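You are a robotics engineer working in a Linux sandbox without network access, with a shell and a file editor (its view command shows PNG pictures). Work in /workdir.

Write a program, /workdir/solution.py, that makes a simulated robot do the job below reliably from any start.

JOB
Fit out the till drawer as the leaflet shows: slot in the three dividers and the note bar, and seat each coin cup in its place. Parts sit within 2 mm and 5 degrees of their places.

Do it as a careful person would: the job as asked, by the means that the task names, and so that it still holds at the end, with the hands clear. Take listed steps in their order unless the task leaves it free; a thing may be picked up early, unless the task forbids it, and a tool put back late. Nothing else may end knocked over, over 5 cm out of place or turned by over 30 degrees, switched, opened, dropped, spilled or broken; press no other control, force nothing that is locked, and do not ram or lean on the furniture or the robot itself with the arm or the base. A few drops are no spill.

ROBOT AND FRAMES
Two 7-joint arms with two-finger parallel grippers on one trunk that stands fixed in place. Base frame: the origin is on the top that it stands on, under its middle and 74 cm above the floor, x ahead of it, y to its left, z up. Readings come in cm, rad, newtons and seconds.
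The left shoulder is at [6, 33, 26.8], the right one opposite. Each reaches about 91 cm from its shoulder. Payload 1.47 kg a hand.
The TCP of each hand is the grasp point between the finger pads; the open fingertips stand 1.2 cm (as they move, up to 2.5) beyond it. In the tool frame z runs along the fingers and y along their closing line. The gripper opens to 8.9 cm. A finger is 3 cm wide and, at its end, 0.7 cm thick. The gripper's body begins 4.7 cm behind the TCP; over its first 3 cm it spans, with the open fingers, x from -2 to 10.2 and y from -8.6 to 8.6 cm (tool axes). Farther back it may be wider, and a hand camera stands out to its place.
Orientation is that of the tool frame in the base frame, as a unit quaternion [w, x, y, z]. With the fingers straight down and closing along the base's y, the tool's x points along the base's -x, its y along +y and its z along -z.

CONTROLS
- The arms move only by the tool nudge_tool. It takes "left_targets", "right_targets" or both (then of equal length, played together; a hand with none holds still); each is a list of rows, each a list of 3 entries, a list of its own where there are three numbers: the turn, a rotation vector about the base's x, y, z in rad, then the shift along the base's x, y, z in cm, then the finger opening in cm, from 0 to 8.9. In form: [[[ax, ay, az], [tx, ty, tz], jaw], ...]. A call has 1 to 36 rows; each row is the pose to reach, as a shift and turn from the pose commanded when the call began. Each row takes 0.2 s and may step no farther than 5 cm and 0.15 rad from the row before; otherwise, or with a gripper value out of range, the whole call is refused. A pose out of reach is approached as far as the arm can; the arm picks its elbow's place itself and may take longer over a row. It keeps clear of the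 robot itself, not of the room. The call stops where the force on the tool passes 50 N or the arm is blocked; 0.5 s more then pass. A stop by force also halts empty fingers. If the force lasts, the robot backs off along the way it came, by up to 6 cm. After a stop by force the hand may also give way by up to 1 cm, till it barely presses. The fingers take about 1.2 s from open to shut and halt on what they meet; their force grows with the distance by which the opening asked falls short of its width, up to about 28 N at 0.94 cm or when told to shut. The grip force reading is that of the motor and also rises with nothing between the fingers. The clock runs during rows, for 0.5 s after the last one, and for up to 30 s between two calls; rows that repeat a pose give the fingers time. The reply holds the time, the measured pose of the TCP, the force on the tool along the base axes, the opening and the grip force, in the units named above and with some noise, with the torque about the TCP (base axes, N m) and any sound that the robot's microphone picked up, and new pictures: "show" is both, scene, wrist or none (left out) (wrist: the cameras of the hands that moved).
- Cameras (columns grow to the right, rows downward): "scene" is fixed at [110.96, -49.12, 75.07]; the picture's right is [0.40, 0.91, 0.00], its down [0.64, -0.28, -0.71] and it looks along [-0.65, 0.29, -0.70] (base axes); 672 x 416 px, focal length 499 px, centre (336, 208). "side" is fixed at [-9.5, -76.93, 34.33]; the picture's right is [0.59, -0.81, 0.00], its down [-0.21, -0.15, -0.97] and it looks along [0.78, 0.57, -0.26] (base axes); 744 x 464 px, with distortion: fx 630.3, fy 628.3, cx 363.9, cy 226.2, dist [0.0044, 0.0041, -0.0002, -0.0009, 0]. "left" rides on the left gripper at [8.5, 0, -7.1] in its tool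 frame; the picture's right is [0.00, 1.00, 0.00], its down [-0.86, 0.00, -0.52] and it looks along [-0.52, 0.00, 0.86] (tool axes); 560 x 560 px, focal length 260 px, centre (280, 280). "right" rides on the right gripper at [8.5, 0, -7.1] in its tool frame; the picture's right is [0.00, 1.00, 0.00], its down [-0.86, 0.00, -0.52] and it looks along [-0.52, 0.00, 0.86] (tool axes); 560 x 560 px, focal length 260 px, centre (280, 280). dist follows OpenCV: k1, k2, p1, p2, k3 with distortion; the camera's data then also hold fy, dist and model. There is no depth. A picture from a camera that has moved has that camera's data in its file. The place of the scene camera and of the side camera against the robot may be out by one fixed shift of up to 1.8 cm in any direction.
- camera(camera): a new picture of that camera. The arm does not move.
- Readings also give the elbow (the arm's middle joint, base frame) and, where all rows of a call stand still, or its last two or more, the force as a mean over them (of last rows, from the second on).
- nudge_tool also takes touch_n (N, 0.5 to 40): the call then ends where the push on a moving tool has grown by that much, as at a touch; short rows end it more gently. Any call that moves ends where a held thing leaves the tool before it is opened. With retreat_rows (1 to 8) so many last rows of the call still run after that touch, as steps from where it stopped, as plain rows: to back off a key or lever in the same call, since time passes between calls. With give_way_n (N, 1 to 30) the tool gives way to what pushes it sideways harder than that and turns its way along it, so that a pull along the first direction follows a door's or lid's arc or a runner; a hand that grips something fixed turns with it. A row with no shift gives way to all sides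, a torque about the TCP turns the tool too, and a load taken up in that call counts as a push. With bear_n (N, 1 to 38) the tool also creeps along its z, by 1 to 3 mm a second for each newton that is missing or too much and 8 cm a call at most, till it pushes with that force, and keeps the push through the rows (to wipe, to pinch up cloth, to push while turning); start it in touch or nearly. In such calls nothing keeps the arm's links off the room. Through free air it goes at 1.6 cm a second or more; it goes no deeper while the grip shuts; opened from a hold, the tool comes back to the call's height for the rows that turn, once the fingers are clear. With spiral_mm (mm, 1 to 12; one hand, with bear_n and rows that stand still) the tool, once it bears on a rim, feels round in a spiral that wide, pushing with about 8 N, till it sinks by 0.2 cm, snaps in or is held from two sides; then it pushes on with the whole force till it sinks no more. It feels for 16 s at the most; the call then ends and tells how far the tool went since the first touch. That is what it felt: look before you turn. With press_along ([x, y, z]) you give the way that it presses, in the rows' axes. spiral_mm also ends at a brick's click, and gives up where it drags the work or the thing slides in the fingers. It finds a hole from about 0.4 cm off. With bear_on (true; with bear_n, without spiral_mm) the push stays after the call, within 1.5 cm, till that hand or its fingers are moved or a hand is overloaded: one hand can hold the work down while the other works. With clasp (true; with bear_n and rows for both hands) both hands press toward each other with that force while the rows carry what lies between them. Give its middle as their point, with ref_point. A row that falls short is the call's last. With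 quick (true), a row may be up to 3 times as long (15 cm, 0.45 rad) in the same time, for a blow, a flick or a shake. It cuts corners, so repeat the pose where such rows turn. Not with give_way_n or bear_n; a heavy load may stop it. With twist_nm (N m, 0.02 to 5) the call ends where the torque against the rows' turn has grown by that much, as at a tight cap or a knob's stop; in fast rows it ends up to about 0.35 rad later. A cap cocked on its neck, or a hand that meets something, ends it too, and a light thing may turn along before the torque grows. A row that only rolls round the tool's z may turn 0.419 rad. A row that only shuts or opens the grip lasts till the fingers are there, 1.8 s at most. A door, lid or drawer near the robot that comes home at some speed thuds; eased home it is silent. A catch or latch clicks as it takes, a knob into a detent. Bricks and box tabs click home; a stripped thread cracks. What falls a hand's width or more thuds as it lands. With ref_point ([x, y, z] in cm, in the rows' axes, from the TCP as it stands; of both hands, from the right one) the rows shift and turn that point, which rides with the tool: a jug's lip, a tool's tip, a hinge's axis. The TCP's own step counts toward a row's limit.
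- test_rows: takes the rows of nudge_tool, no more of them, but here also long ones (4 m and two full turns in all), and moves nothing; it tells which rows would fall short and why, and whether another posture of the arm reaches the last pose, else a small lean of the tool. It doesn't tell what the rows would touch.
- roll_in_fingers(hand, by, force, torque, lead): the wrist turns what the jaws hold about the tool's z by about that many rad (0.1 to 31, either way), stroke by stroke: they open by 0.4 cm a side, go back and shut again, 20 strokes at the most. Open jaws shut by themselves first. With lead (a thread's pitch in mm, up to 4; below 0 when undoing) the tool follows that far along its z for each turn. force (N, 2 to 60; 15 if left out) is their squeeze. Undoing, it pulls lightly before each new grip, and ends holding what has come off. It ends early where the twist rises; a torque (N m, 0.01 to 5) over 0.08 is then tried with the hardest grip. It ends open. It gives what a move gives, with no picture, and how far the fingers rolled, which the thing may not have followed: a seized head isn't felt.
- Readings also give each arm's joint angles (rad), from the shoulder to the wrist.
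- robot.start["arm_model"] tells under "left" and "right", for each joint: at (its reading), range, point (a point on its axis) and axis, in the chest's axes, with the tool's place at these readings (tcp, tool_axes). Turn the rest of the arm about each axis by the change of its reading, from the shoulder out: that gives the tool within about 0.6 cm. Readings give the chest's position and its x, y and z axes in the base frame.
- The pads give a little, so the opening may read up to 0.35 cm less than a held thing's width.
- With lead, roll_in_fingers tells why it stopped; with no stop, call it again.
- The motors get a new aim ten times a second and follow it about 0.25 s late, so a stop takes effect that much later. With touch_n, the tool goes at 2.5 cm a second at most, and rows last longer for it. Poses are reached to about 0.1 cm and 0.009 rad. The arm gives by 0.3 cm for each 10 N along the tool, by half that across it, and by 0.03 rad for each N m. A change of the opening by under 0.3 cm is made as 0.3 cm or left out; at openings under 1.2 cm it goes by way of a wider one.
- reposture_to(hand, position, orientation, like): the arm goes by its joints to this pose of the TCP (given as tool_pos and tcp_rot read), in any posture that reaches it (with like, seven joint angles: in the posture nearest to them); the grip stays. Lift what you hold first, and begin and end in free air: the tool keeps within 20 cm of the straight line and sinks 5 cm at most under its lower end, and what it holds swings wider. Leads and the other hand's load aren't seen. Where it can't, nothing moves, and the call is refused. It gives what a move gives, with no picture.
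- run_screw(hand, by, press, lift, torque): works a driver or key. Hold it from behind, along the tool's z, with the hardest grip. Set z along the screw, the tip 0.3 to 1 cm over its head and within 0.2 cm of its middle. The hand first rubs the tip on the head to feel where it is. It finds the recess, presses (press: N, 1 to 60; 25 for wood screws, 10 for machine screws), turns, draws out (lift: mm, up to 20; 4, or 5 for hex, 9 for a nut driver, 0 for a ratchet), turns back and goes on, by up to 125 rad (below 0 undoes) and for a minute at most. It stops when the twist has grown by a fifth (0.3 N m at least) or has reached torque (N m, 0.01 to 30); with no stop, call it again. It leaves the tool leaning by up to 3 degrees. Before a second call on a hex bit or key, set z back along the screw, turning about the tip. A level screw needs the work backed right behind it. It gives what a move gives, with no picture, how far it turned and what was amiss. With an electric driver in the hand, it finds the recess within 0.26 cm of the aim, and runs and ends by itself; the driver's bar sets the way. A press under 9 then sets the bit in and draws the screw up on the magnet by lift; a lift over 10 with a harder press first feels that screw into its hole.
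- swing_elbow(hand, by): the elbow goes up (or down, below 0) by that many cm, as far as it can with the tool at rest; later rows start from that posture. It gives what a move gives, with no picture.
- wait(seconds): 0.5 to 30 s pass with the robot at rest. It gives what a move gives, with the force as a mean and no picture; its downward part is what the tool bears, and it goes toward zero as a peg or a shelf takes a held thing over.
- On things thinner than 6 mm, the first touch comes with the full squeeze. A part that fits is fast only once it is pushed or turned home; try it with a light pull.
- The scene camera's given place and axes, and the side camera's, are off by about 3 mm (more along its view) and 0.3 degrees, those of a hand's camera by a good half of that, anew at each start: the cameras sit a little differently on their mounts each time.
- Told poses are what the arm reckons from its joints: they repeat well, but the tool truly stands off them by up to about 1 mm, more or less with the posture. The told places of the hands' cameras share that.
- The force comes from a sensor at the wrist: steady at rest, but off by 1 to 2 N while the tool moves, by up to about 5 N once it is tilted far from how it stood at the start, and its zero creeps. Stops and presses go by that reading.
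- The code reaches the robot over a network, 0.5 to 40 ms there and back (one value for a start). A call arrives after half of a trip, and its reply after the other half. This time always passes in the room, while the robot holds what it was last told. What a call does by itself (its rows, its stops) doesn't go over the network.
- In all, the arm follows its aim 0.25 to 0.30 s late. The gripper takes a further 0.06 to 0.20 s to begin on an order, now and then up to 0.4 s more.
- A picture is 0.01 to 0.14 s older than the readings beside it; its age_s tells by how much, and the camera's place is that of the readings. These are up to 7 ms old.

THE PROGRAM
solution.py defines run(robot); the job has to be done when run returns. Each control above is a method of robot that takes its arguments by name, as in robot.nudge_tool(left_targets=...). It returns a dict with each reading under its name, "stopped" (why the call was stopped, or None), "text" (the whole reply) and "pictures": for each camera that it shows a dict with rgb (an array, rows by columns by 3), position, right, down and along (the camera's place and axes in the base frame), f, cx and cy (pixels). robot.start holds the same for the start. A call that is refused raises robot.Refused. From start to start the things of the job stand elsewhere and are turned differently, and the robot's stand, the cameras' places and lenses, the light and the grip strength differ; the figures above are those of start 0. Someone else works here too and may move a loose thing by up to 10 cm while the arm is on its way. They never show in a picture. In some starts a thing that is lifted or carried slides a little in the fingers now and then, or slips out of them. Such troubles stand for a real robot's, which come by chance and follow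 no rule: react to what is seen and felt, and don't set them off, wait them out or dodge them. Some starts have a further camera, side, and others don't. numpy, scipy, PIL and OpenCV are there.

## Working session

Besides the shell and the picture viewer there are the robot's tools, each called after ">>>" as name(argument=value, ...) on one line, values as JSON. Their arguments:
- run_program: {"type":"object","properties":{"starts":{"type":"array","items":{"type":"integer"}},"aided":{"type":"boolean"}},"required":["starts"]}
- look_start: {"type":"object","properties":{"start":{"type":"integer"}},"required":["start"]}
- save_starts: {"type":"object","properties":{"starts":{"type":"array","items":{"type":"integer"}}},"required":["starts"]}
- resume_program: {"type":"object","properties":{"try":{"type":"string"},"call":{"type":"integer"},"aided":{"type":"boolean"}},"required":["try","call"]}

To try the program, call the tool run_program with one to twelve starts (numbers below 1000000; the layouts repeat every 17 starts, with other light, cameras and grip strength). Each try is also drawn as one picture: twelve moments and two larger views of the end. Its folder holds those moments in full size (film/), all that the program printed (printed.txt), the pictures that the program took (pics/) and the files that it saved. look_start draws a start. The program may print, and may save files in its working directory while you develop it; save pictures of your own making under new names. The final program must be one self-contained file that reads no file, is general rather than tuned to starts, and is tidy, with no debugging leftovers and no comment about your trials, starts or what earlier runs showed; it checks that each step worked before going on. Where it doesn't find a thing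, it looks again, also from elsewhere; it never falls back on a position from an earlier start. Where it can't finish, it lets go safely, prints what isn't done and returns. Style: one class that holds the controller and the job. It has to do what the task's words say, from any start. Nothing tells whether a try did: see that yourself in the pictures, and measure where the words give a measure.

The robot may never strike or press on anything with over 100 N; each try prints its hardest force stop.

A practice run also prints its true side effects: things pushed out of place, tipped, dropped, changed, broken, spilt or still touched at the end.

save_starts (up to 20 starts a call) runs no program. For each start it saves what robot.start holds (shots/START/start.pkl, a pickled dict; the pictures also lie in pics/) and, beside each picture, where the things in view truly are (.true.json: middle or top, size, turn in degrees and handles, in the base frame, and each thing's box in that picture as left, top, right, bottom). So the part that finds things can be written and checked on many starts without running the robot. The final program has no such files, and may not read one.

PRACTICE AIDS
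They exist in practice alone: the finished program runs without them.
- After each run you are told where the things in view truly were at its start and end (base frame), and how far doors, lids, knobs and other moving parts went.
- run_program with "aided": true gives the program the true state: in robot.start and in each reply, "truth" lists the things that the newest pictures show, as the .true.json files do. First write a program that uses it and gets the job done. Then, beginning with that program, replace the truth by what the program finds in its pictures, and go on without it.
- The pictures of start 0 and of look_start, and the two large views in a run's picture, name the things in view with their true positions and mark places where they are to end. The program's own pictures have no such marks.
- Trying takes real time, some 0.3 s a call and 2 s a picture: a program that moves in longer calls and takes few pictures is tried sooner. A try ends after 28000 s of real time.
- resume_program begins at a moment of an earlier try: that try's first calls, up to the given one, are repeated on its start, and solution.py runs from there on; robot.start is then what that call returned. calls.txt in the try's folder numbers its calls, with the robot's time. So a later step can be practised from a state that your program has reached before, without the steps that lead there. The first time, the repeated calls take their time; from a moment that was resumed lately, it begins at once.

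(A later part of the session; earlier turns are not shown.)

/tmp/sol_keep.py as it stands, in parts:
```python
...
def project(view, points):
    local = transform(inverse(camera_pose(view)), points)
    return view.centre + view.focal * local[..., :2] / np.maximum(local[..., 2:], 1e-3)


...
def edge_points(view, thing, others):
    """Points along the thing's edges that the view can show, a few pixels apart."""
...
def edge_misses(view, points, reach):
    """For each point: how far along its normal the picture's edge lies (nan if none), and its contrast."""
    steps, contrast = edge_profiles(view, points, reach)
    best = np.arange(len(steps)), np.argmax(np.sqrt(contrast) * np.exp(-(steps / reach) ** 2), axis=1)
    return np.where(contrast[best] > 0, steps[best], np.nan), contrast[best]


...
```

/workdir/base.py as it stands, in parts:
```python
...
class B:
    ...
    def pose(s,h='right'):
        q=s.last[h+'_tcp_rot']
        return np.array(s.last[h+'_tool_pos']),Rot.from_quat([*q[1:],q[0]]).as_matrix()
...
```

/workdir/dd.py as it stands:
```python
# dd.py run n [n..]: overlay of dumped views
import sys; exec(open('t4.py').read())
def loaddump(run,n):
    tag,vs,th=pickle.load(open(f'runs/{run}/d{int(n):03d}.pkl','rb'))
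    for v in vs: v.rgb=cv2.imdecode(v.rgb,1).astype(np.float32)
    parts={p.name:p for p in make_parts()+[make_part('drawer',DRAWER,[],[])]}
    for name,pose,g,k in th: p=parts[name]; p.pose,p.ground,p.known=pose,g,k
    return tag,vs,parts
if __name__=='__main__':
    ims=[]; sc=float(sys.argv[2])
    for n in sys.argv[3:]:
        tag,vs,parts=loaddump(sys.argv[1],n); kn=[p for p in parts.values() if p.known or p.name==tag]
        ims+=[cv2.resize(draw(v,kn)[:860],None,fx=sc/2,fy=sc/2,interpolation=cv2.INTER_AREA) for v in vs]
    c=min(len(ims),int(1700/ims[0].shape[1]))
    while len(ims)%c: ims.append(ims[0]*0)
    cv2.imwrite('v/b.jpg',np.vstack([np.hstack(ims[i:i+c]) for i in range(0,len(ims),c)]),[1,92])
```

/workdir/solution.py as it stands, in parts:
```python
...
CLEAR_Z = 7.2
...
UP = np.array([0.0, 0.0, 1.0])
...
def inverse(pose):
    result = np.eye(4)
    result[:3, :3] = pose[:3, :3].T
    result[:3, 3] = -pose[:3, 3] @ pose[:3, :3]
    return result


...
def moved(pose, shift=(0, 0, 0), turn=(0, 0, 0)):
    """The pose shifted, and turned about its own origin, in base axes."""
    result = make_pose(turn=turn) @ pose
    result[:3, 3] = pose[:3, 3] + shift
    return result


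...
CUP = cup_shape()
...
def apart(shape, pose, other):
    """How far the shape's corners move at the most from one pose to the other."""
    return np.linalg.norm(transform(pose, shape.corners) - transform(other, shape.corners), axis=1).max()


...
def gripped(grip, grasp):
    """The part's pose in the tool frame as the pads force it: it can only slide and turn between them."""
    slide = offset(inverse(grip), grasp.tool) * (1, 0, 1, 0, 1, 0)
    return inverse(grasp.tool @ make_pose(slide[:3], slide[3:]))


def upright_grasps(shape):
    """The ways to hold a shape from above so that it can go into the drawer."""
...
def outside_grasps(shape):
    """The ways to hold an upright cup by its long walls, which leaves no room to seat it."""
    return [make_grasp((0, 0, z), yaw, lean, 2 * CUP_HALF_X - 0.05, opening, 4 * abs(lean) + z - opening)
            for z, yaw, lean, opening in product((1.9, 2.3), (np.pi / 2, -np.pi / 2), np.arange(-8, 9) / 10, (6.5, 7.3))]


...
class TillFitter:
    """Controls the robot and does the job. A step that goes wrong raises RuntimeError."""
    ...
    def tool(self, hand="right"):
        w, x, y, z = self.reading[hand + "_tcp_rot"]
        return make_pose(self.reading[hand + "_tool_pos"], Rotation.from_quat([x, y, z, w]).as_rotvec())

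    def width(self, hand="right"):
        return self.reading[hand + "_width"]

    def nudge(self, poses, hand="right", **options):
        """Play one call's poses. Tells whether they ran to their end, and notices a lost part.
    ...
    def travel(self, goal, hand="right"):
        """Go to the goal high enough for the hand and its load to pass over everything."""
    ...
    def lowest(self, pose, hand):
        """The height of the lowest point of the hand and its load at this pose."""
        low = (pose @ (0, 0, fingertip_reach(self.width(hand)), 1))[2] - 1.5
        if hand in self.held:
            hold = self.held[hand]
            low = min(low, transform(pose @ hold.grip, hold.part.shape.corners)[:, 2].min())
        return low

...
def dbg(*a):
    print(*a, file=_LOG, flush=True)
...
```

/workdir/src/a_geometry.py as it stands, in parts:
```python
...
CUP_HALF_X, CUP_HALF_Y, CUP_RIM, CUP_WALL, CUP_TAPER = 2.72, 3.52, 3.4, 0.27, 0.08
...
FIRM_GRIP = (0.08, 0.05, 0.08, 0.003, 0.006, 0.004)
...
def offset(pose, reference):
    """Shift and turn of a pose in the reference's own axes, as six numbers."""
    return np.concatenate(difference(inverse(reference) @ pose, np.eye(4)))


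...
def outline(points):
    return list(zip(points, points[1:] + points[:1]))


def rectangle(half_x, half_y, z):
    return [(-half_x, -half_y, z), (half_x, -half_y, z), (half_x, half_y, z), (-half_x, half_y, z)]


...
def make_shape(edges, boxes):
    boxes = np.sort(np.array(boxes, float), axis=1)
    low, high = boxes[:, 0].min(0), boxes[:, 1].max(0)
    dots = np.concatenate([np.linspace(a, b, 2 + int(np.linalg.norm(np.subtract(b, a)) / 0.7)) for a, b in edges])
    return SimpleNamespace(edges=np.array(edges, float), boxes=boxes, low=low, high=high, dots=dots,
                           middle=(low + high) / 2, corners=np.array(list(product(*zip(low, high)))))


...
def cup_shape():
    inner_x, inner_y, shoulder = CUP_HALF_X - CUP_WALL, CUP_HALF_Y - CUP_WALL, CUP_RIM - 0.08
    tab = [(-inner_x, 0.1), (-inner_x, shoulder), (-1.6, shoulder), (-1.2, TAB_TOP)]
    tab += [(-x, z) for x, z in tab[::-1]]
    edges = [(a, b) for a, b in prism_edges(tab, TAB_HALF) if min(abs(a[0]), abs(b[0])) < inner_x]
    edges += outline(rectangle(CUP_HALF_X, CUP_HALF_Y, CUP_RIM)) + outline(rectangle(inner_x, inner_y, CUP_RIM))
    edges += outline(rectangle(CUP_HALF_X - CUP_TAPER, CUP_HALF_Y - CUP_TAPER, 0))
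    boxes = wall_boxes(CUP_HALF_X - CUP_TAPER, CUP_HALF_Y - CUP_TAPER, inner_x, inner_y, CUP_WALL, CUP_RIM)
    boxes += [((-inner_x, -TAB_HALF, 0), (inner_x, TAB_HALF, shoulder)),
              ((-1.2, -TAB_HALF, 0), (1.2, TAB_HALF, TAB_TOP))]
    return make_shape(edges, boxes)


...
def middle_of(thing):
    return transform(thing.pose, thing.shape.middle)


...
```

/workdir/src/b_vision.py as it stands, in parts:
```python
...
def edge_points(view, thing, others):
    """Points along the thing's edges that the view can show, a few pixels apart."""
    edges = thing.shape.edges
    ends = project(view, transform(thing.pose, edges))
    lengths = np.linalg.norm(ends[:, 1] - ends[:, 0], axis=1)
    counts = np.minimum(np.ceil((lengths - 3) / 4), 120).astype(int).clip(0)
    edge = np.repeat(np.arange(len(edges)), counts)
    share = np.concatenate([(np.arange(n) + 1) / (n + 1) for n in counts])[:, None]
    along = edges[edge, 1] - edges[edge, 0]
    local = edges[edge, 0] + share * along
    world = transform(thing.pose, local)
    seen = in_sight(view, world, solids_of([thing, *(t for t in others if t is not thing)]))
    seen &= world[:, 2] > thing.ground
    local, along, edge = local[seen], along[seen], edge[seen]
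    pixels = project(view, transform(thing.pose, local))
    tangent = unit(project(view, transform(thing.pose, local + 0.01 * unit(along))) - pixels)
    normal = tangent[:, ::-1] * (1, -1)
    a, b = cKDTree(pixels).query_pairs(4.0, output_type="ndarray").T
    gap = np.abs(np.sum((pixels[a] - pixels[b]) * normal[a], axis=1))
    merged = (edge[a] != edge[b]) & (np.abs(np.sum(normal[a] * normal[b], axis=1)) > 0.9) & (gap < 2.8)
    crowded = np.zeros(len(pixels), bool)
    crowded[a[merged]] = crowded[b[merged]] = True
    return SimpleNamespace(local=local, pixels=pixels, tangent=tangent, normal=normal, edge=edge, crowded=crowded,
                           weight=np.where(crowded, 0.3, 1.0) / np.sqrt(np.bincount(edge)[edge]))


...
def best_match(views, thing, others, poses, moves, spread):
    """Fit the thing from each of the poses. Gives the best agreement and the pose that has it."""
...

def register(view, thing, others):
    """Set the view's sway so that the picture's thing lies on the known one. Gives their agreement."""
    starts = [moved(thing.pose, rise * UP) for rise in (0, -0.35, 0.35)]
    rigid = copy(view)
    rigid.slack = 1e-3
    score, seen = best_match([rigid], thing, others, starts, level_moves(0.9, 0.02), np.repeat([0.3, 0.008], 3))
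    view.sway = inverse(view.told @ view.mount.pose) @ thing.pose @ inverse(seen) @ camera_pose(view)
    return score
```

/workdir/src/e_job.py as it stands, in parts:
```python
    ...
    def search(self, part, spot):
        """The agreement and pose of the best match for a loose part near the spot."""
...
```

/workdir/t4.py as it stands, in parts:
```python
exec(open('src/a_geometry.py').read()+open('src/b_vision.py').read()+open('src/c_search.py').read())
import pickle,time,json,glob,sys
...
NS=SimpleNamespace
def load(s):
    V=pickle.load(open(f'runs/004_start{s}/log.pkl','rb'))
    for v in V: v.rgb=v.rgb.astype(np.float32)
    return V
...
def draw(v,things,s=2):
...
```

View /workdir/runs/015_start15/film.png

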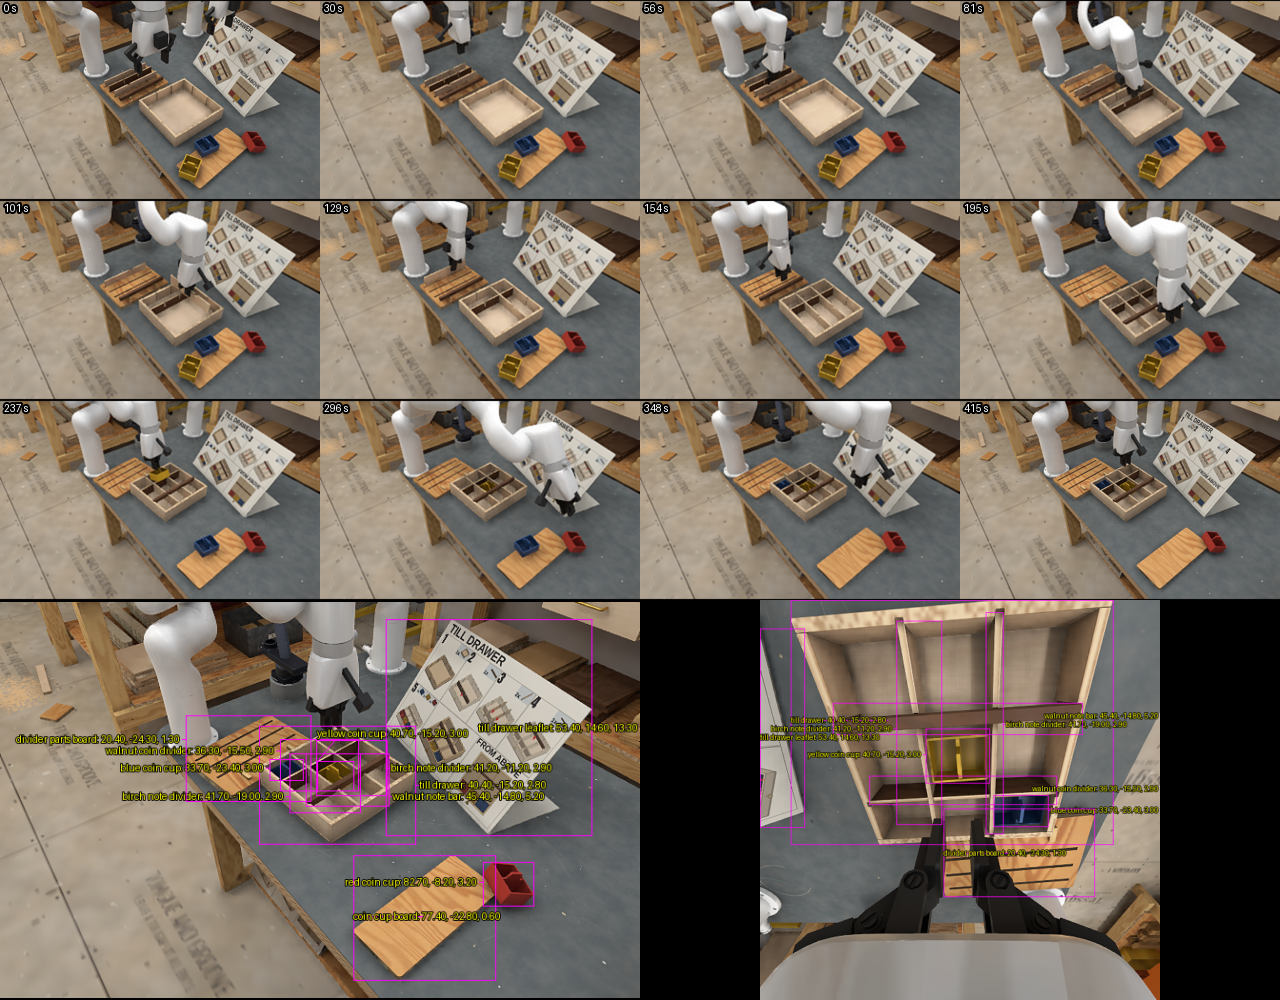

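```bash
cd /workdir; awk '$2>205 && $2<238' runs/015_start15/calls.txt | tr '\n' ';'; echo; ls runs/015_start15/pics | grep -v json | sed -n '55,75p' | tr '\n' ' '; cat mont.py
```

```text
135 208.7 s nudge_tool;136 209.5 s nudge_tool;137 209.5 s camera;138 210.6 s nudge_tool;139 214.5 s nudge_tool;140 214.6 s camera;141 216.0 s nudge_tool;142 217.6 s nudge_tool;143 221.2 s nudge_tool;144 221.2 s camera;145 222.4 s nudge_tool;146 223.3 s nudge_tool;147 225.7 s nudge_tool;148 225.8 s camera;149 230.8 s nudge_tool;150 230.9 s camera;151 237.3 s nudge_tool;152 237.3 s camera;
150_left.png 156_right.png 158_right.png 163_right.png 166_right.png 171_right.png 175_right.png 177_right.png 180_right.png 182_right.png 184_right.png 186_right.png 189_right.png 191_right.png 193_right.png 196_right.png 199_right.png 201_right.png 203_right.png 205_right.png 207_right.png import cv2,sys,numpy as np
# mont.py out cols scale files...
out,cols,sc=sys.argv[1],int(sys.argv[2]),float(sys.argv[3])
ims=[]
for f in sys.argv[4:]:
    i=cv2.imread(f); i=cv2.resize(i,None,fx=sc,fy=sc,interpolation=cv2.INTER_CUBIC if sc>1 else cv2.INTER_AREA)
    if ims: i=cv2.resize(i,ims[0].shape[1::-1])
    cv2.putText(i,'/'.join(f.split('/')[-3::2])[-28:],(3,14),0,.45,(0,255,255),1); ims.append(i)
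while len(ims)%cols: ims.append(ims[0]*0)
cv2.imwrite(out,np.vstack([np.hstack(ims[r:r+cols]) for r in range(0,len(ims),cols)]),[1,92])
```

```bash
cd /workdir; cat > rs.sh <<'EOF'
#!/bin/sh
# rs.sh RUN DUMP : solution.py = sources + dev hook + state of that dump; the test body (def test(f)) comes on stdin
cd /workdir
cat src/[a-z]_*.py > solution.py
python - "$1" "$2" <<'PY' >> solution.py
import pickle,sys
d=pickle.load(open(f'runs/{sys.argv[1]}/d{int(sys.argv[2]):03d}.pkl','rb'))
print("TH =", [(n,p.tolist(),g,k) for n,p,g,k in d[2]])
print("MOUNT =", d[1][0].mount.pose.tolist(), ",", d[1][0].mount.gain.tolist())
PY
cat >> solution.py <<'PY'
def _run(robot):
    robot.start.setdefault('arm_model', {h:{'point':[[6,y,0]]} for h,y in (('left',33),('right',-33))})
    f = TillFitter(robot)
    f.mount['right'].pose, f.mount['right'].gain = np.array(MOUNT[0]), np.array(MOUNT[1])
    for t,(n,p,g,k) in zip((f.drawer,*f.parts),TH): t.pose,t.ground,t.known=np.array(p),g,k
    for t in f.parts:
        for pl in t.places:
            if t.known and apart(t.shape, t.pose, f.drawer.pose@pl) < .01: t.seat = pl
    f.jaw = {h: (0 if robot.start[h+'_grip_force']>8 else robot.start[h+'_width']) for h in f.jaw}
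    test(f)
def hold(f, part):
    grip = inverse(f.tool()) @ part.pose
    g = min(upright_grasps(part.shape)+outside_grasps(part.shape)*(part.shape is CUP), key=lambda g: apart(part.shape, inverse(g.tool), grip))
    f.held['right'] = SimpleNamespace(part=part, grasp=g, width=f.width(), grip=gripped(grip, g)); part.ground = 0
def snapshot(f, name, cam='scene'):
    cv2.imwrite(name+'.jpg', np.asarray(f.robot.camera(camera=cam)['pictures'][cam]['rgb'])[:,:,::-1])
PY
cat >> solution.py
python -c "import ast;ast.parse(open('solution.py').read())"
EOF
chmod +x rs.sh
./rs.sh 015_start15 29 <<'EOF'
def test(f):
    part = f.parts[5]; part.pose = moved(part.pose, 2*UP); hold(f, part)
    snapshot(f,'a0','right'); snapshot(f,'s0')
    old = f.follow
    def follow(poses, hand='right', **o):
        for i,p in enumerate(poses): dbg(i, p[:3,3], round(f.lowest(p,'right'),2))
        for k,(a,b) in enumerate(((0,5),(5,7),(7,9),(9,30))):
            f.nudge(poses[a:b]); dbg(f.tool()[:3,3], f.reading['right_wrist_force'], f.width(), f.reading['right_joint angles'])
            snapshot(f,f'a{k+1}','right'); snapshot(f,f's{k+1}')
        return True
    f.follow = follow
    place = part.places[0]
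    f.travel(moved(f.drawer.pose @ place, (CLEAR_Z - place[2, 3]) * UP) @ inverse(f.held['right'].grip))
EOF
```

```text
(no output)
```

>>> resume_program(try="015_start15", call=142)

```text
start 15: the program ran to its end; ended at 220 s after 6 calls; force stops 0; side effects: none; picture: runs/016_start15/film.png
truly, at the start (base frame, cm): till drawer middle [53.1, -18.9, 2.8], turned -91.0 degrees; walnut coin divider middle [25.8, -24.7, 2.9], turned 92.0 degrees; birch note divider middle [21.5, -24.8, 2.9], turned 92.0 degrees; birch note divider middle [30.1, -24.5, 2.9], turned -88.0 degrees; walnut note bar middle [34.5, -24.3, 3.5], turned 92.0 degrees; red coin cup middle [82.7, -8.2, 3.2], turned -25.0 degrees; yellow coin cup middle [76.9, -34.1, 3.6], turned 119.0 degrees; blue coin cup middle [73.8, -23.5, 3.6], turned 81.0 degrees; till drawer leaflet middle [53.4, 14.6, 13.3], turned -13.0 degrees; coin cup board middle [77.4, -22.8, 0.6], turned 3.0 degrees; divider parts board middle [28.0, -24.6, 1.3], turned 2.0 degrees
truly, at the end (base frame, cm): till drawer middle [53.0, -18.8, 2.8], turned -91.0 degrees; walnut coin divider middle [48.9, -18.8, 2.9], turned -91.0 degrees; birch note divider middle [54.0, -22.7, 2.9], turned -1.0 degrees; birch note divider middle [54.1, -14.9, 2.9], turned -1.0 degrees; walnut note bar middle [58.0, -18.8, 5.2], turned -91.0 degrees; red coin cup middle [82.7, -8.2, 3.2], turned -25.0 degrees; yellow coin cup middle [69.3, -30.4, 4.8], turned 122.0 degrees; blue coin cup middle [74.1, -23.2, 3.6], turned 81.0 degrees; coin cup board middle [77.4, -22.8, 0.6], turned 3.0 degrees; till drawer leaflet middle [53.4, 14.6, 13.3], turned -13.0 degrees; divider parts board middle [27.9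, -24.6, 1.3], turned 2.0 degrees; cabinet bottom panel middle [72.5, -5.8, -20.1], turned 0.0 degrees
CRASH
```

```bash
cd /workdir; cat runs/016_start15/dev.txt; python mont.py v/b.jpg 5 0.55 runs/016_start15/a?.jpg; python mont.py v/c.jpg 5 0.4583 runs/016_start15/s?.jpg; python -c "
import cv2,numpy as np
a,b=cv2.imread('v/b.jpg'),cv2.imread('v/c.jpg'); cv2.imwrite('v/b.jpg',np.vstack([a,cv2.resize(b,(a.shape[1],b.shape[0]))]))"
```

```text
0 [ 76.7   -34.16    9.918] 5.21
1 [ 76.7   -34.16   11.906] 7.2
2 [ 74.105 -32.873  11.906] 7.2
3 [ 71.509 -31.587  11.906] 7.2
4 [ 68.914 -30.3    11.906] 7.2
5 [ 65.994 -28.853  11.906] 7.2
6 [ 63.074 -27.405  11.906] 7.21
7 [ 60.154 -25.958  11.906] 7.21
8 [ 57.234 -24.51   11.906] 7.21
9 [ 54.314 -23.063  11.906] 7.22
10 [ 51.394 -21.616  11.906] 7.22
11 [ 48.474 -20.168  11.906] 7.22
12 [ 45.555 -18.721  11.906] 7.22
13 [ 45.555 -18.721  11.848] 7.17
14 [ 45.555 -18.721  11.848] 7.17
[ 68.84 -30.31  11.88] [0.4, 0.3, -0.5] 0.61 [-0.096, 0.525, 0.131, 1.709, 0.058, 0.731, -0.531]
[220] !! nudge: the yellow cup slipped out of the fingers
Traceback (most recent call last):
  File "solution.py", line 1187, in run
    _run(robot)
    ~~~~^^^^^^^
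  File "solution.py", line 1202, in _run
    test(f)
    ~~~~^^^
  File "solution.py", line 1221, in test
    f.travel(moved(f.drawer.pose @ place, (CLEAR_Z - place[2, 3]) * UP) @ inverse(f.held['right'].grip))
    ~~~~~~~~^^^^^^^^^^^^^^^^^^^^^^^^^^^^^^^^^^^^^^^^^^^^^^^^^^^^^^^^^^^^^^^^^^^^^^^^^^^^^^^^^^^^^^^^^^^^
  File "solution.py", line 732, in travel
    self.move(*above, goal, hand=hand)
    ~~~~~~~~~^^^^^^^^^^^^^^^^^^^^^^^^^
  File "solution.py", line 1152, in new
    r = old(self, *a, **k)
  File "solution.py", line 718, in move
    free = self.follow(poses[1:] + poses[-1:], hand)
  File "solution.py", line 1216, in follow
    f.nudge(poses[a:b]); dbg(f.tool()[:3,3], f.reading['right_wrist_force'], f.width(), f.reading['right_joint angles'])
    ~~~~~~~^^^^^^^^^^^^
  File "solution.py", line 1152, in new
    r = old(self, *a, **k)
  File "solution.py", line 686, in nudge
    raise RuntimeError(f"the {hold.part.name} slipped out of the fingers")
RuntimeError: the yellow cup slipped out of the fingers

real 7 cpu 1
```

View /workdir/v/b.jpg

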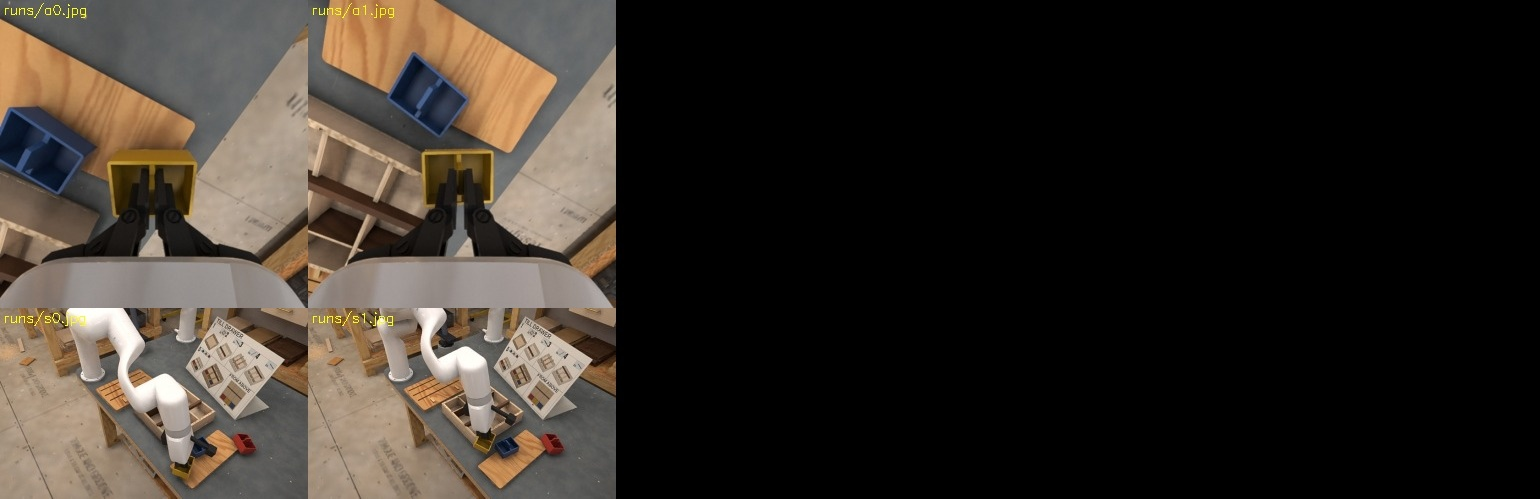

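```bash
cd /workdir; awk -F'[][]' '$2>=50 && $2<=62' runs/015_start12/dev.txt | cut -c1-170; awk '$2>52 && $2<66' runs/015_start12/calls.txt | tr '\n' ';'; echo; echo; awk -F'[][]' '($2>=120 && $2<=190) || $2>=270' runs/015_start11/dev.txt | cut -c1-170;  awk '$2>295' runs/015_start11/calls.txt | tr '\n' ';'
```

```text
[51] confirm: coin divider [ 26.29 -22.51   2.78] [ 1.   0.1 85.4] 0.92 d1
[56] feel_to: short 0.02 F [0.1, 0.2, 0.6] T [-0.01, 0.02, 0.0] w 2.4 
[56] confirm: coin divider [ 26.29 -22.57   2.81] [ 1.   0.2 85.4] 0.79 d2
[61] !! nudge: the coin divider slipped out of the fingers
22 56.0 s nudge_tool;23 56.0 s camera;24 57.9 s nudge_tool;25 59.5 s nudge_tool;26 60.9 s nudge_tool;27 61.9 s nudge_tool;28 62.8 s nudge_tool;

[121] confirm: second note divider [ 22.1  -22.05   2.73] [ 0.1  0.2 92.7] 0.87 d13
[126] feel_to: short 0.06 F [0.3, 0.1, 0.7] T [0.0, 0.05, -0.01] w 2.39 
[126] confirm: second note divider [ 22.13 -22.27   2.74] [ 0.1  0.2 92.5] 0.76 d14
[134] bring_left: [44.13 -1.22 25.29]
[134] measure_held: d15 off [ 1.08 -1.11 66.74] [-2.2 -5.7  5.1] ag 0.73 0.90 0.76 0.92 grip [-1.81  0.08  4.66]
[136] measure_held: d16 off [ 1.02 -0.36 54.55] [-2.7 -5.  -0.1] ag 0.68 0.86 0.84 0.90 grip [-1.72  0.1   4.6 ]
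[138] line_up: aim err [-0.  -0.1 -0.1 -3.   0.3  0.9]
[139] feel_to: short 0.06 F [0.4, 0.1, 0.2] T [0.05, 0.06, -0.01] w 0.6 
[139] measure_held: d17 off [-0.65 -0.23 40.87] [-2.9  5.2  0.3] ag 0.71 0.87 0.91 0.93 grip [-1.72  0.08  4.6 ]
[143] feel_to: short 0.46 F [0.2, -0.3, 1.4] T [0.09, 0.08, 0.0] w 0.6 stopped in row 13 (rig
[143] !! measure_held: the drawer is not where it was
[163] bring_left: [44.07 -1.22 25.29]
[163] measure_held: d18 off [-0.88 -0.05 65.75] [-3.8 -6.7 -0.4] ag 0.70 0.91 0.79 0.93 grip [-1.73  0.1   4.6 ]
[165] measure_held: d19 off [-0.14  0.04 52.87] [-4.4 -0.2 -1.1] ag 0.66 0.86 0.87 0.92 grip [-1.68  0.11  4.63]
[166] line_up: aim err [-0.2  0.1  0.1  0.2 -3.7 -0.9]
[168] feel_to: short 0.03 F [0.4, 0.0, 0.5] T [0.04, 0.04, 0.01] w 0.6 
[168] measure_held: d20 off [-0.57 -0.54 40.82] [-5.7  0.3  0.2] ag 0.79 0.89 0.89 0.93 grip [-1.73  0.1   4.69]
[172] feel_to: short 0.38 F [-0.1, -0.1, 1.3] T [0.07, 0.07, 0.03] w 0.6 stopped in row 13 (rig
[172] !! measure_held: the drawer is not where it was
[190] bring_left: [44.04 -1.19 25.32]
[190] measure_held: d21 off [-0.5   0.29 66.72] [-1.4 -6.2 -0.7] ag 0.70 0.94 0.83 0.96 grip [-1.71  0.13  4.61]
[270] measure_held: d35 off [ 4.32 -0.2  54.04] [  1.3 -75.3   2.8] ag 0.89 0.97 grip [-0.11 -0.02  4.69]
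[271] measure_held: d36 off [-0.07 -0.49 54.62] [-0.2 -0.5  2.1] ag 0.84 0.97 grip [-0.11 -0.04  4.69]
[272] line_up: aim err [ 0.2 -0.1  0.4  0.4 -0.2  1.8]
[274] feel_to: short 0.06 F [-0.2, 0.4, 0.0] T [0.01, 0.0, -0.01] w 0.48 
[274] measure_held: d37 off [-2.76  0.74 41.46] [-2.  61.5  1. ] ag 0.87 0.98 grip [ 0.19 -0.01  4.73]
[277] feel_to: short 0.53 F [-0.5, 0.3, 1.2] T [0.01, 0.01, 0.02] w 0.52 stopped in row 13 (rig
[277] measure_held: d38 off [-1.83 -0.2   0.62] [-2.2 60.7  1.2] ag 0.73 0.94 grip [ 0.13 -0.03  4.73]
[280] plan: red cup None
[280] plan: blue cup None
[287] free_spots: [[16.0, -1.0], [18.0, -1.0], [16.0, 1.0], [18.0, 1.0], [20.0, -1.0]]
[287] plan: red cup tool [0.  0.9 3.1] z [-0.   -0.72 -0.7 ] w 5.4 goal 5
[296] confirm: red cup [ 82.78 -10.86   3.34] [14.1  3.6 76.3] 0.94 d39
[300] feel_to: short 0.05 F [0.8, -0.6, 0.7] T [0.11, 0.17, 0.03] w 7.28 
[300] confirm: red cup [ 82.8  -10.86   3.34] [13.4  3.4 76.2] 0.88 d40
[311] !! nudge: the red cup slipped out of the fingers
[328] !! move: the right hand did not get to [40.  -7.8 19. ]
191 295.7 s nudge_tool;192 295.7 s camera;193 296.7 s nudge_tool;194 300.4 s nudge_tool;195 300.4 s camera;196 302.5 s nudge_tool;197 304.1 s nudge_tool;198 309.2 s nudge_tool;199 311.3 s nudge_tool;200 312.4 s nudge_tool;201 313.4 s nudge_tool;202 318.3 s nudge_tool;203 320.8 s nudge_tool;204 320.8 s camera;205 326.3 s nudge_tool;206 327.2 s swing_elbow;207 327.2 s camera;208 328.5 s nudge_tool;209 330.7 s nudge_tool;210 331.9 s swing_elbow;211 331.9 s camera;
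```

View /workdir/runs/015_start11/film.png

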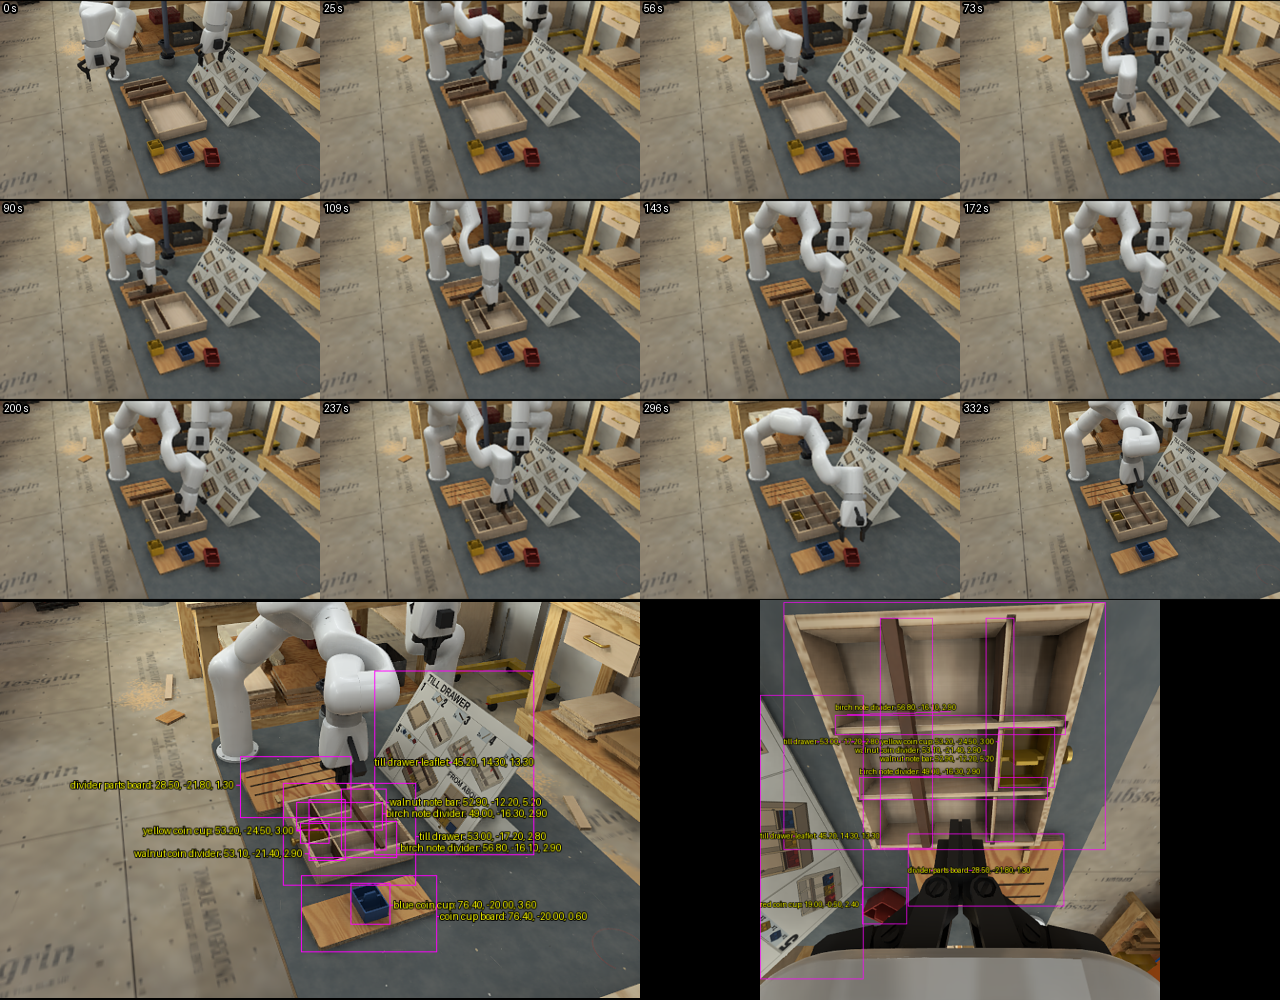

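```bash
cd /workdir; cat > dc.py <<'EOF'
# dc.py run n.. : crops round the tagged part at a fixed window
exec(open('dd.py').read().split("if __name__")[0])
ims=[]; c=None
for n in sys.argv[2:]:
    tag,vs,parts=loaddump(sys.argv[1],n); kn=[p for p in parts.values() if p.known]
    im=draw(vs[0],kn,2.5)
    if c is None: c=(project(vs[0],middle_of(parts[tag]))*2.5).astype(int)
    ims.append(im[max(c[1]-220,0):,max(c[0]-240,0):][:440,:480])
while len(ims)%3: ims.append(ims[0]*0)
cv2.imwrite('v/b.jpg',np.vstack([np.hstack(ims[i:i+3]) for i in range(0,len(ims),3)]),[1,92])
EOF
awk -F'[][]' '$2>=255 && $2<=270' runs/015_start11/dev.txt | cut -c1-170; python dc.py 015_start11 33 34 35 36 37 38
```

```text
[257] confirm: yellow cup [ 70.01 -30.76   3.28] [-15.7  -1.2  89.6] 0.97 d31
[262] feel_to: short 0.05 F [0.0, -0.1, 0.1] T [0.02, 0.03, 0.01] w 1.88 
[262] confirm: yellow cup [ 70.02 -30.76   3.25] [-15.5  -0.8  89.9] 0.74 d32
[267] measure_held: d33 off [ 0.77 -0.57 66.42] [ 4.9 -6.6  0.2] ag 0.81 0.98 grip [-0.09 -0.03  4.72]
[269] measure_held: d34 off [-4.14 -0.49 53.96] [-4.4 64.8 -0.9] ag 0.84 0.98 grip [ 0.3  -0.01  4.72]
[270] measure_held: d35 off [ 4.32 -0.2  54.04] [  1.3 -75.3   2.8] ag 0.89 0.97 grip [-0.11 -0.02  4.69]
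```

View /workdir/v/b.jpg

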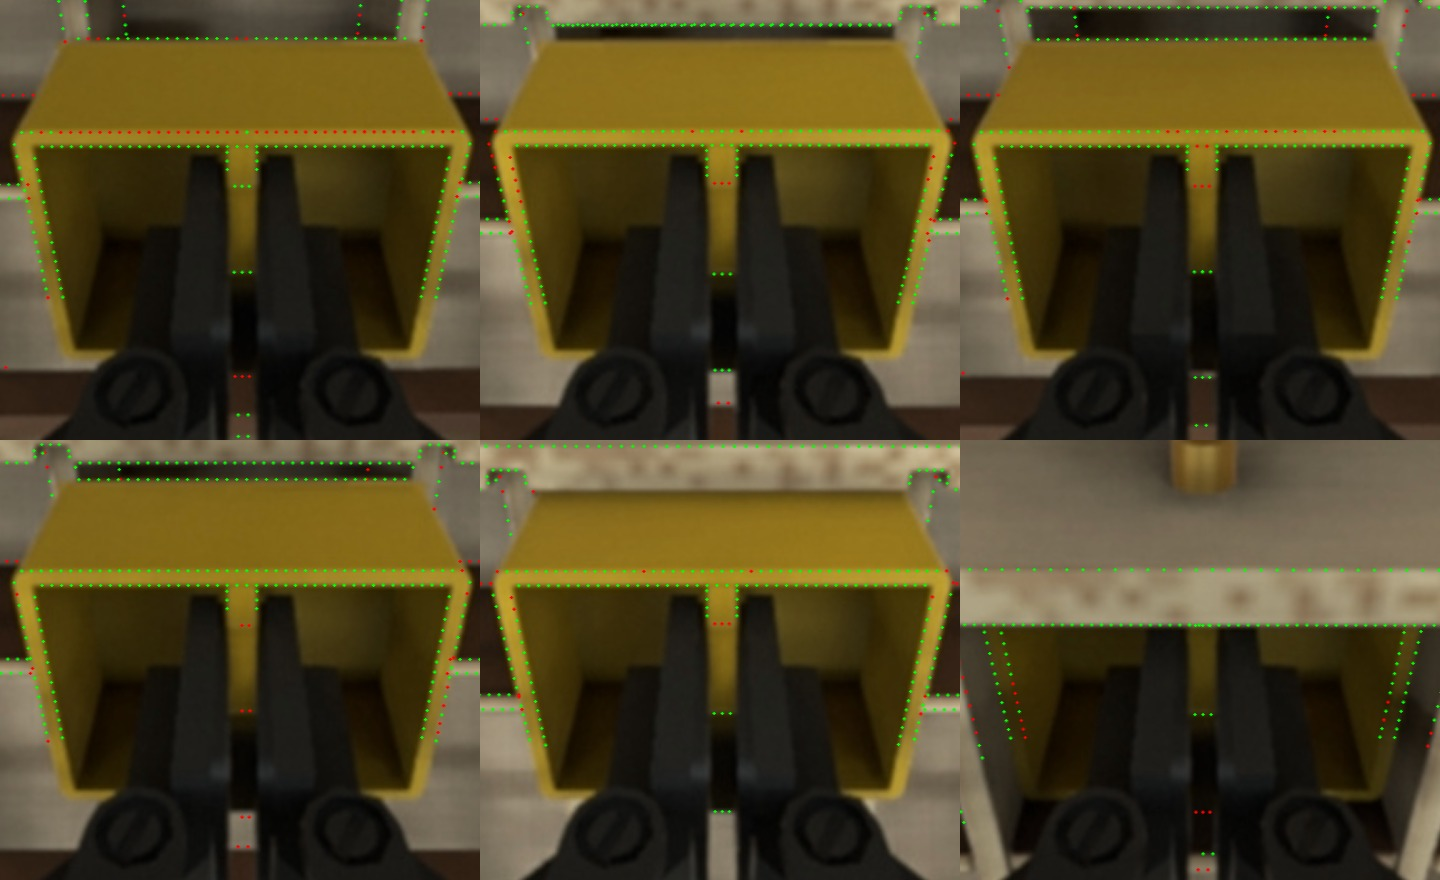

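```bash
cd /workdir; cat > t9.py <<'EOF'
exec(open('dd.py').read().split("if __name__")[0])
import re
seqs=[]
for run in ('015_start0','015_start1','015_start11','015_start15'):
    cur=None
    for l in open(f'runs/{run}/dev.txt'):
        m=re.search(r'confirm: (.*?) \[.* d(\d+)',l)
        if m: cur=[run,m[1],int(m[2]),[]]; seqs.append(cur)
        m=re.search(r'measure_held: d(\d+)',l)
        if m and cur: cur[3].append(int(m[1]))
seqs=[s for s in seqs if s[3] and 'cup' in s[1] and len(s[3])<9]
base=CUP
def variant(inset, floor=False):
    e=list(base.edges)
    if inset is not None: e+=list(zip(rectangle(CUP_HALF_X-inset,CUP_HALF_Y-inset,CUP_RIM-.05),rectangle(CUP_HALF_X-CUP_TAPER-inset,CUP_HALF_Y-CUP_TAPER-inset,0)))
    return e
for inset in (0.03,0.08,0.13):
    res=[]
    for run,name,c,ns in seqs:
        for n in ns[:2]:
            tag,vs,parts=loaddump(run,n); p=parts[tag]; kn=[q for q in parts.values() if q.known]
            b=base.boxes.copy()
            p.shape=make_shape(variant(inset),b)
            pp=copy(p); pp.shape=NS(edges=p.shape.edges[-4:],boxes=b[:1]*0)
            P=edge_points(vs[0],pp,[])
            m,cn=edge_misses(vs[0],P,3)
            cen=project(vs[0],middle_of(p)); sg=np.sign(np.sum((P.pixels-cen)*P.normal,1))
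            for e in range(4):
                k=P.edge==e
                # silhouette edges only: those whose bottom end lies outside the rim's outline
                if k.sum()>3 and np.isfinite(m[k]).mean()>.7 and np.median(cn[k])>15: res.append(np.nanmedian((m*sg)[k]))
    print(inset,len(res),np.percentile(res,[10,25,50,75,90]))
EOF
python t9.py
```

```text
0.03 33 [-1.84 -0.41  0.15  0.4   0.72]
0.08 34 [-1.77 -0.14  1.23  1.7   2.1 ]
0.13 18 [-2.39 -2.1  -0.89  1.46  2.38]
```

```bash
cd /workdir; python - <<'EOF'
p='src/a_geometry.py'; s=open(p).read()
s=s.replace('''    edges += outline(rectangle(CUP_HALF_X - CUP_TAPER, CUP_HALF_Y - CUP_TAPER, 0))
''','''    foot = rectangle(CUP_HALF_X - CUP_TAPER, CUP_HALF_Y - CUP_TAPER, 0)
    edges += outline(foot) + list(zip(foot, rectangle(CUP_HALF_X - 0.04, CUP_HALF_Y - 0.04, CUP_RIM)))
''')
open(p,'w').write(s)
p='src/b_vision.py'; s=open(p).read()
s=s.replace('''def register(view''','''def track(views, thing, others, moves, spread):
    """Fit a thing that should be where it was. It is taken to have moved only if that fits clearly better."""
    kept = best_match(views, thing, others, [thing.pose], 0.15 * moves, spread)
    shifted = best_match(views, thing, others, [thing.pose], moves, np.multiply(spread, (3, 1, 3, 1, 3, 1)))
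    return shifted if shifted[0] > kept[0] + 0.1 else kept


def register(view''')
s=s.replace("weight=np.where(crowded, 0.3, 1.0) / np.sqrt(np.bincount(edge)[edge]))","weight=np.where(crowded, 0.3, 1.0) / np.sqrt(np.bincount(edge)[edge] + 4))")
open(p,'w').write(s)
EOF
cat > t9.py <<'EOF'
exec(open('dd.py').read().split("if __name__")[0])
import re
seqs=[]
for run in sys.argv[1:]:
    cur=None
    for l in open(f'runs/{run}/dev.txt'):
        m=re.search(r'confirm: (.*?) \[.* d(\d+)',l)
        if m: cur=[run,m[1],int(m[2]),[]]; seqs.append(cur)
        m=re.search(r'measure_held: d(\d+)',l)
        if m and cur: cur[3].append(int(m[1]))
for run,name,c,ns in seqs:
    if not ns or len(ns)>9: continue
    tag,vs,parts=loaddump(run,c); tool=vs[0].hands[1][0]; grip=inverse(tool)@parts[tag].pose
    g=min(upright_grasps(parts[tag].shape),key=lambda g:apart(parts[tag].shape,inverse(g.tool),grip)); g0=grip=gripped(grip,g); out=[]
    for n in ns:
        tag,vs,parts=loaddump(run,n); p=parts[tag]; kn=[q for q in parts.values() if q.known]; tool=vs[0].hands[1][0]
        p.pose=tool@grip
        slides = np.array([(*tool[:3, 0] * 0.6, 0, 0, 0), (*tool[:3, 2] * 0.6, 0, 0, 0), (0, 0, 0, *tool[:3, 1] * 0.07)])
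        k=best_match(vs,p,kn,[p.pose],.15*slides,FIRM_GRIP)[0]; w=best_match(vs,p,kn,[p.pose],slides,np.multiply(FIRM_GRIP,(3,1,3,1,3,1)))[0]
        sc,p.pose=track(vs,p,kn,slides,FIRM_GRIP); grip=inverse(tool)@p.pose; o=offset(grip,g0)
        out.append(f"{k:.2f}/{w:.2f} {o[0]*10:.1f},{o[2]*10:.1f},{o[4]*1e3:.0f}")
    print(run[-2:],name[:8],' | '.join(out[:5]))
EOF
python t9.py 015_start0 015_start1 015_start11 015_start15
```

```text
t0 coin div 0.71/0.74 0.7,1.0,9 | 0.82/0.80 1.2,1.6,16 | 0.85/0.90 1.2,1.5,5 | 0.94/0.93 0.1,1.0,17
t0 first no 0.81/0.82 0.9,1.0,-7 | 0.87/0.88 0.4,0.3,-3 | 0.82/0.80 -0.4,-0.3,-0 | 0.80/0.72 0.8,-1.1,-9
t0 second n 0.64/0.63 1.2,0.3,-9 | 0.81/0.88 2.0,1.3,-18 | 0.75/0.85 1.2,1.4,-9 | 0.86/0.86 0.9,0.5,-9 | 0.80/0.79 1.6,1.4,-18
t0 note bar 0.85/0.79 -0.8,0.6,-8 | 0.86/0.79 -1.4,-0.6,3 | 0.91/0.89 -0.4,0.0,-6 | 0.89/0.91 0.0,0.6,-7
t0 red cup 0.88/0.90 1.0,0.0,11 | 0.95/0.91 0.8,0.2,8 | 0.91/0.85 0.5,0.0,6 | 0.83/0.83 1.4,-0.0,-5
t0 yellow c 0.91/0.78 -1.2,-0.2,6 | 0.88/0.86 -1.1,-0.1,4 | 0.84/0.84 -1.4,-0.0,4 | 0.93/0.93 -1.0,-0.6,-8
t0 blue cup 0.83/0.83 -0.2,0.2,-13 | 0.87/0.88 0.5,0.7,-25 | 0.87/0.86 -0.2,0.2,-15 | 0.73/0.70 -0.6,0.2,-14
t1 coin div 0.88/0.87 -1.1,0.1,-2 | 0.88/0.70 -0.8,0.9,6 | 0.75/0.74 -1.1,1.8,-5 | 0.81/0.88 -1.0,1.7,-5
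t1 first no 0.81/0.82 0.5,0.8,0 | 0.83/0.84 1.6,1.6,1 | 0.86/0.86 1.4,1.4,2 | 0.88/0.89 2.0,1.4,-7
t1 second n 0.76/0.79 1.0,1.1,2 | 0.88/0.84 1.9,1.6,-4 | 0.87/0.86 2.8,1.0,-1 | 0.90/0.88 3.9,0.5,-8
t1 note bar 0.87/0.85 -0.8,-1.0,-7 | 0.80/0.87 -0.3,-2.0,-15 | 0.91/0.88 -0.9,-1.1,-4 | 0.85/0.86 -0.3,-1.6,-14
t1 yellow c 0.90/0.91 -0.1,-0.8,7 | 0.89/0.86 0.0,-0.6,6 | 0.64/0.72 0.4,-2.0,6 | 0.78/0.76 0.5,-0.8,-5
t1 blue cup 0.75/0.77 0.5,0.3,-9 | 0.72/0.82 1.1,0.6,-21 | 0.84/0.80 0.8,0.6,-30 | 0.90/0.87 0.5,0.3,-20 | 0.62/0.66 0.1,-0.1,-9
t1 red cup 0.85/0.87 1.3,0.3,-12 | 0.88/0.88 2.0,0.4,-22 | 0.84/0.85 1.6,0.4,-22 | 0.61/0.63 2.4,-0.0,-22
11 coin div 0.71/0.73 -0.8,0.1,-9 | 0.73/0.68 -1.9,1.0,-0 | 0.74/0.73 -2.2,1.2,-9 | 0.72/0.75 -2.9,0.7,-5
11 first no 0.52/0.80 0.6,-5.2,14 | 0.77/0.80 0.2,-4.1,4 | 0.78/0.76 0.2,-5.0,-3 | 0.84/0.82 0.3,-5.1,-12
11 note bar 0.87/0.82 -0.8,-1.1,-8 | 0.89/0.89 -1.6,-1.3,-15 | 0.90/0.88 -1.7,-0.6,-4 | 0.91/0.87 -1.5,0.1,-14
11 yellow c 0.76/0.84 1.0,0.3,-11 | 0.81/0.84 1.6,0.3,-24 | 0.91/0.89 1.6,0.8,-25 | 0.85/0.85 1.7,0.7,-33 | 0.84/0.82 1.6,0.3,-23
15 coin div 0.68/0.77 1.7,-1.0,-9 | 0.81/0.90 2.5,-1.8,-17 | 0.77/0.89 0.4,-5.7,-8 | 0.90/0.86 0.4,-6.0,-12
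15 first no 0.68/0.67 0.9,0.8,-3 | 0.77/0.76 0.9,1.5,-4 | 0.83/0.81 1.1,1.0,-5 | 0.89/0.91 2.1,1.7,-14
15 second n 0.50/0.86 2.4,-2.9,-76 | 0.85/0.83 2.9,-2.8,-78 | 0.86/0.85 3.1,-2.8,-78 | 0.83/0.87 3.7,-2.7,-87
15 note bar 0.91/0.89 -1.0,0.4,6 | 0.87/0.85 -1.5,0.5,-6 | 0.87/0.86 -0.8,1.3,7 | 0.87/0.88 -1.8,0.6,17 | 0.85/0.86 -2.9,-0.0,25
15 blue cup 0.86/0.85 0.2,0.4,-10 | 0.88/0.88 0.3,0.4,-10 | 0.88/0.86 -0.2,0.6,1 | 0.77/0.81 -0.4,0.6,11
```

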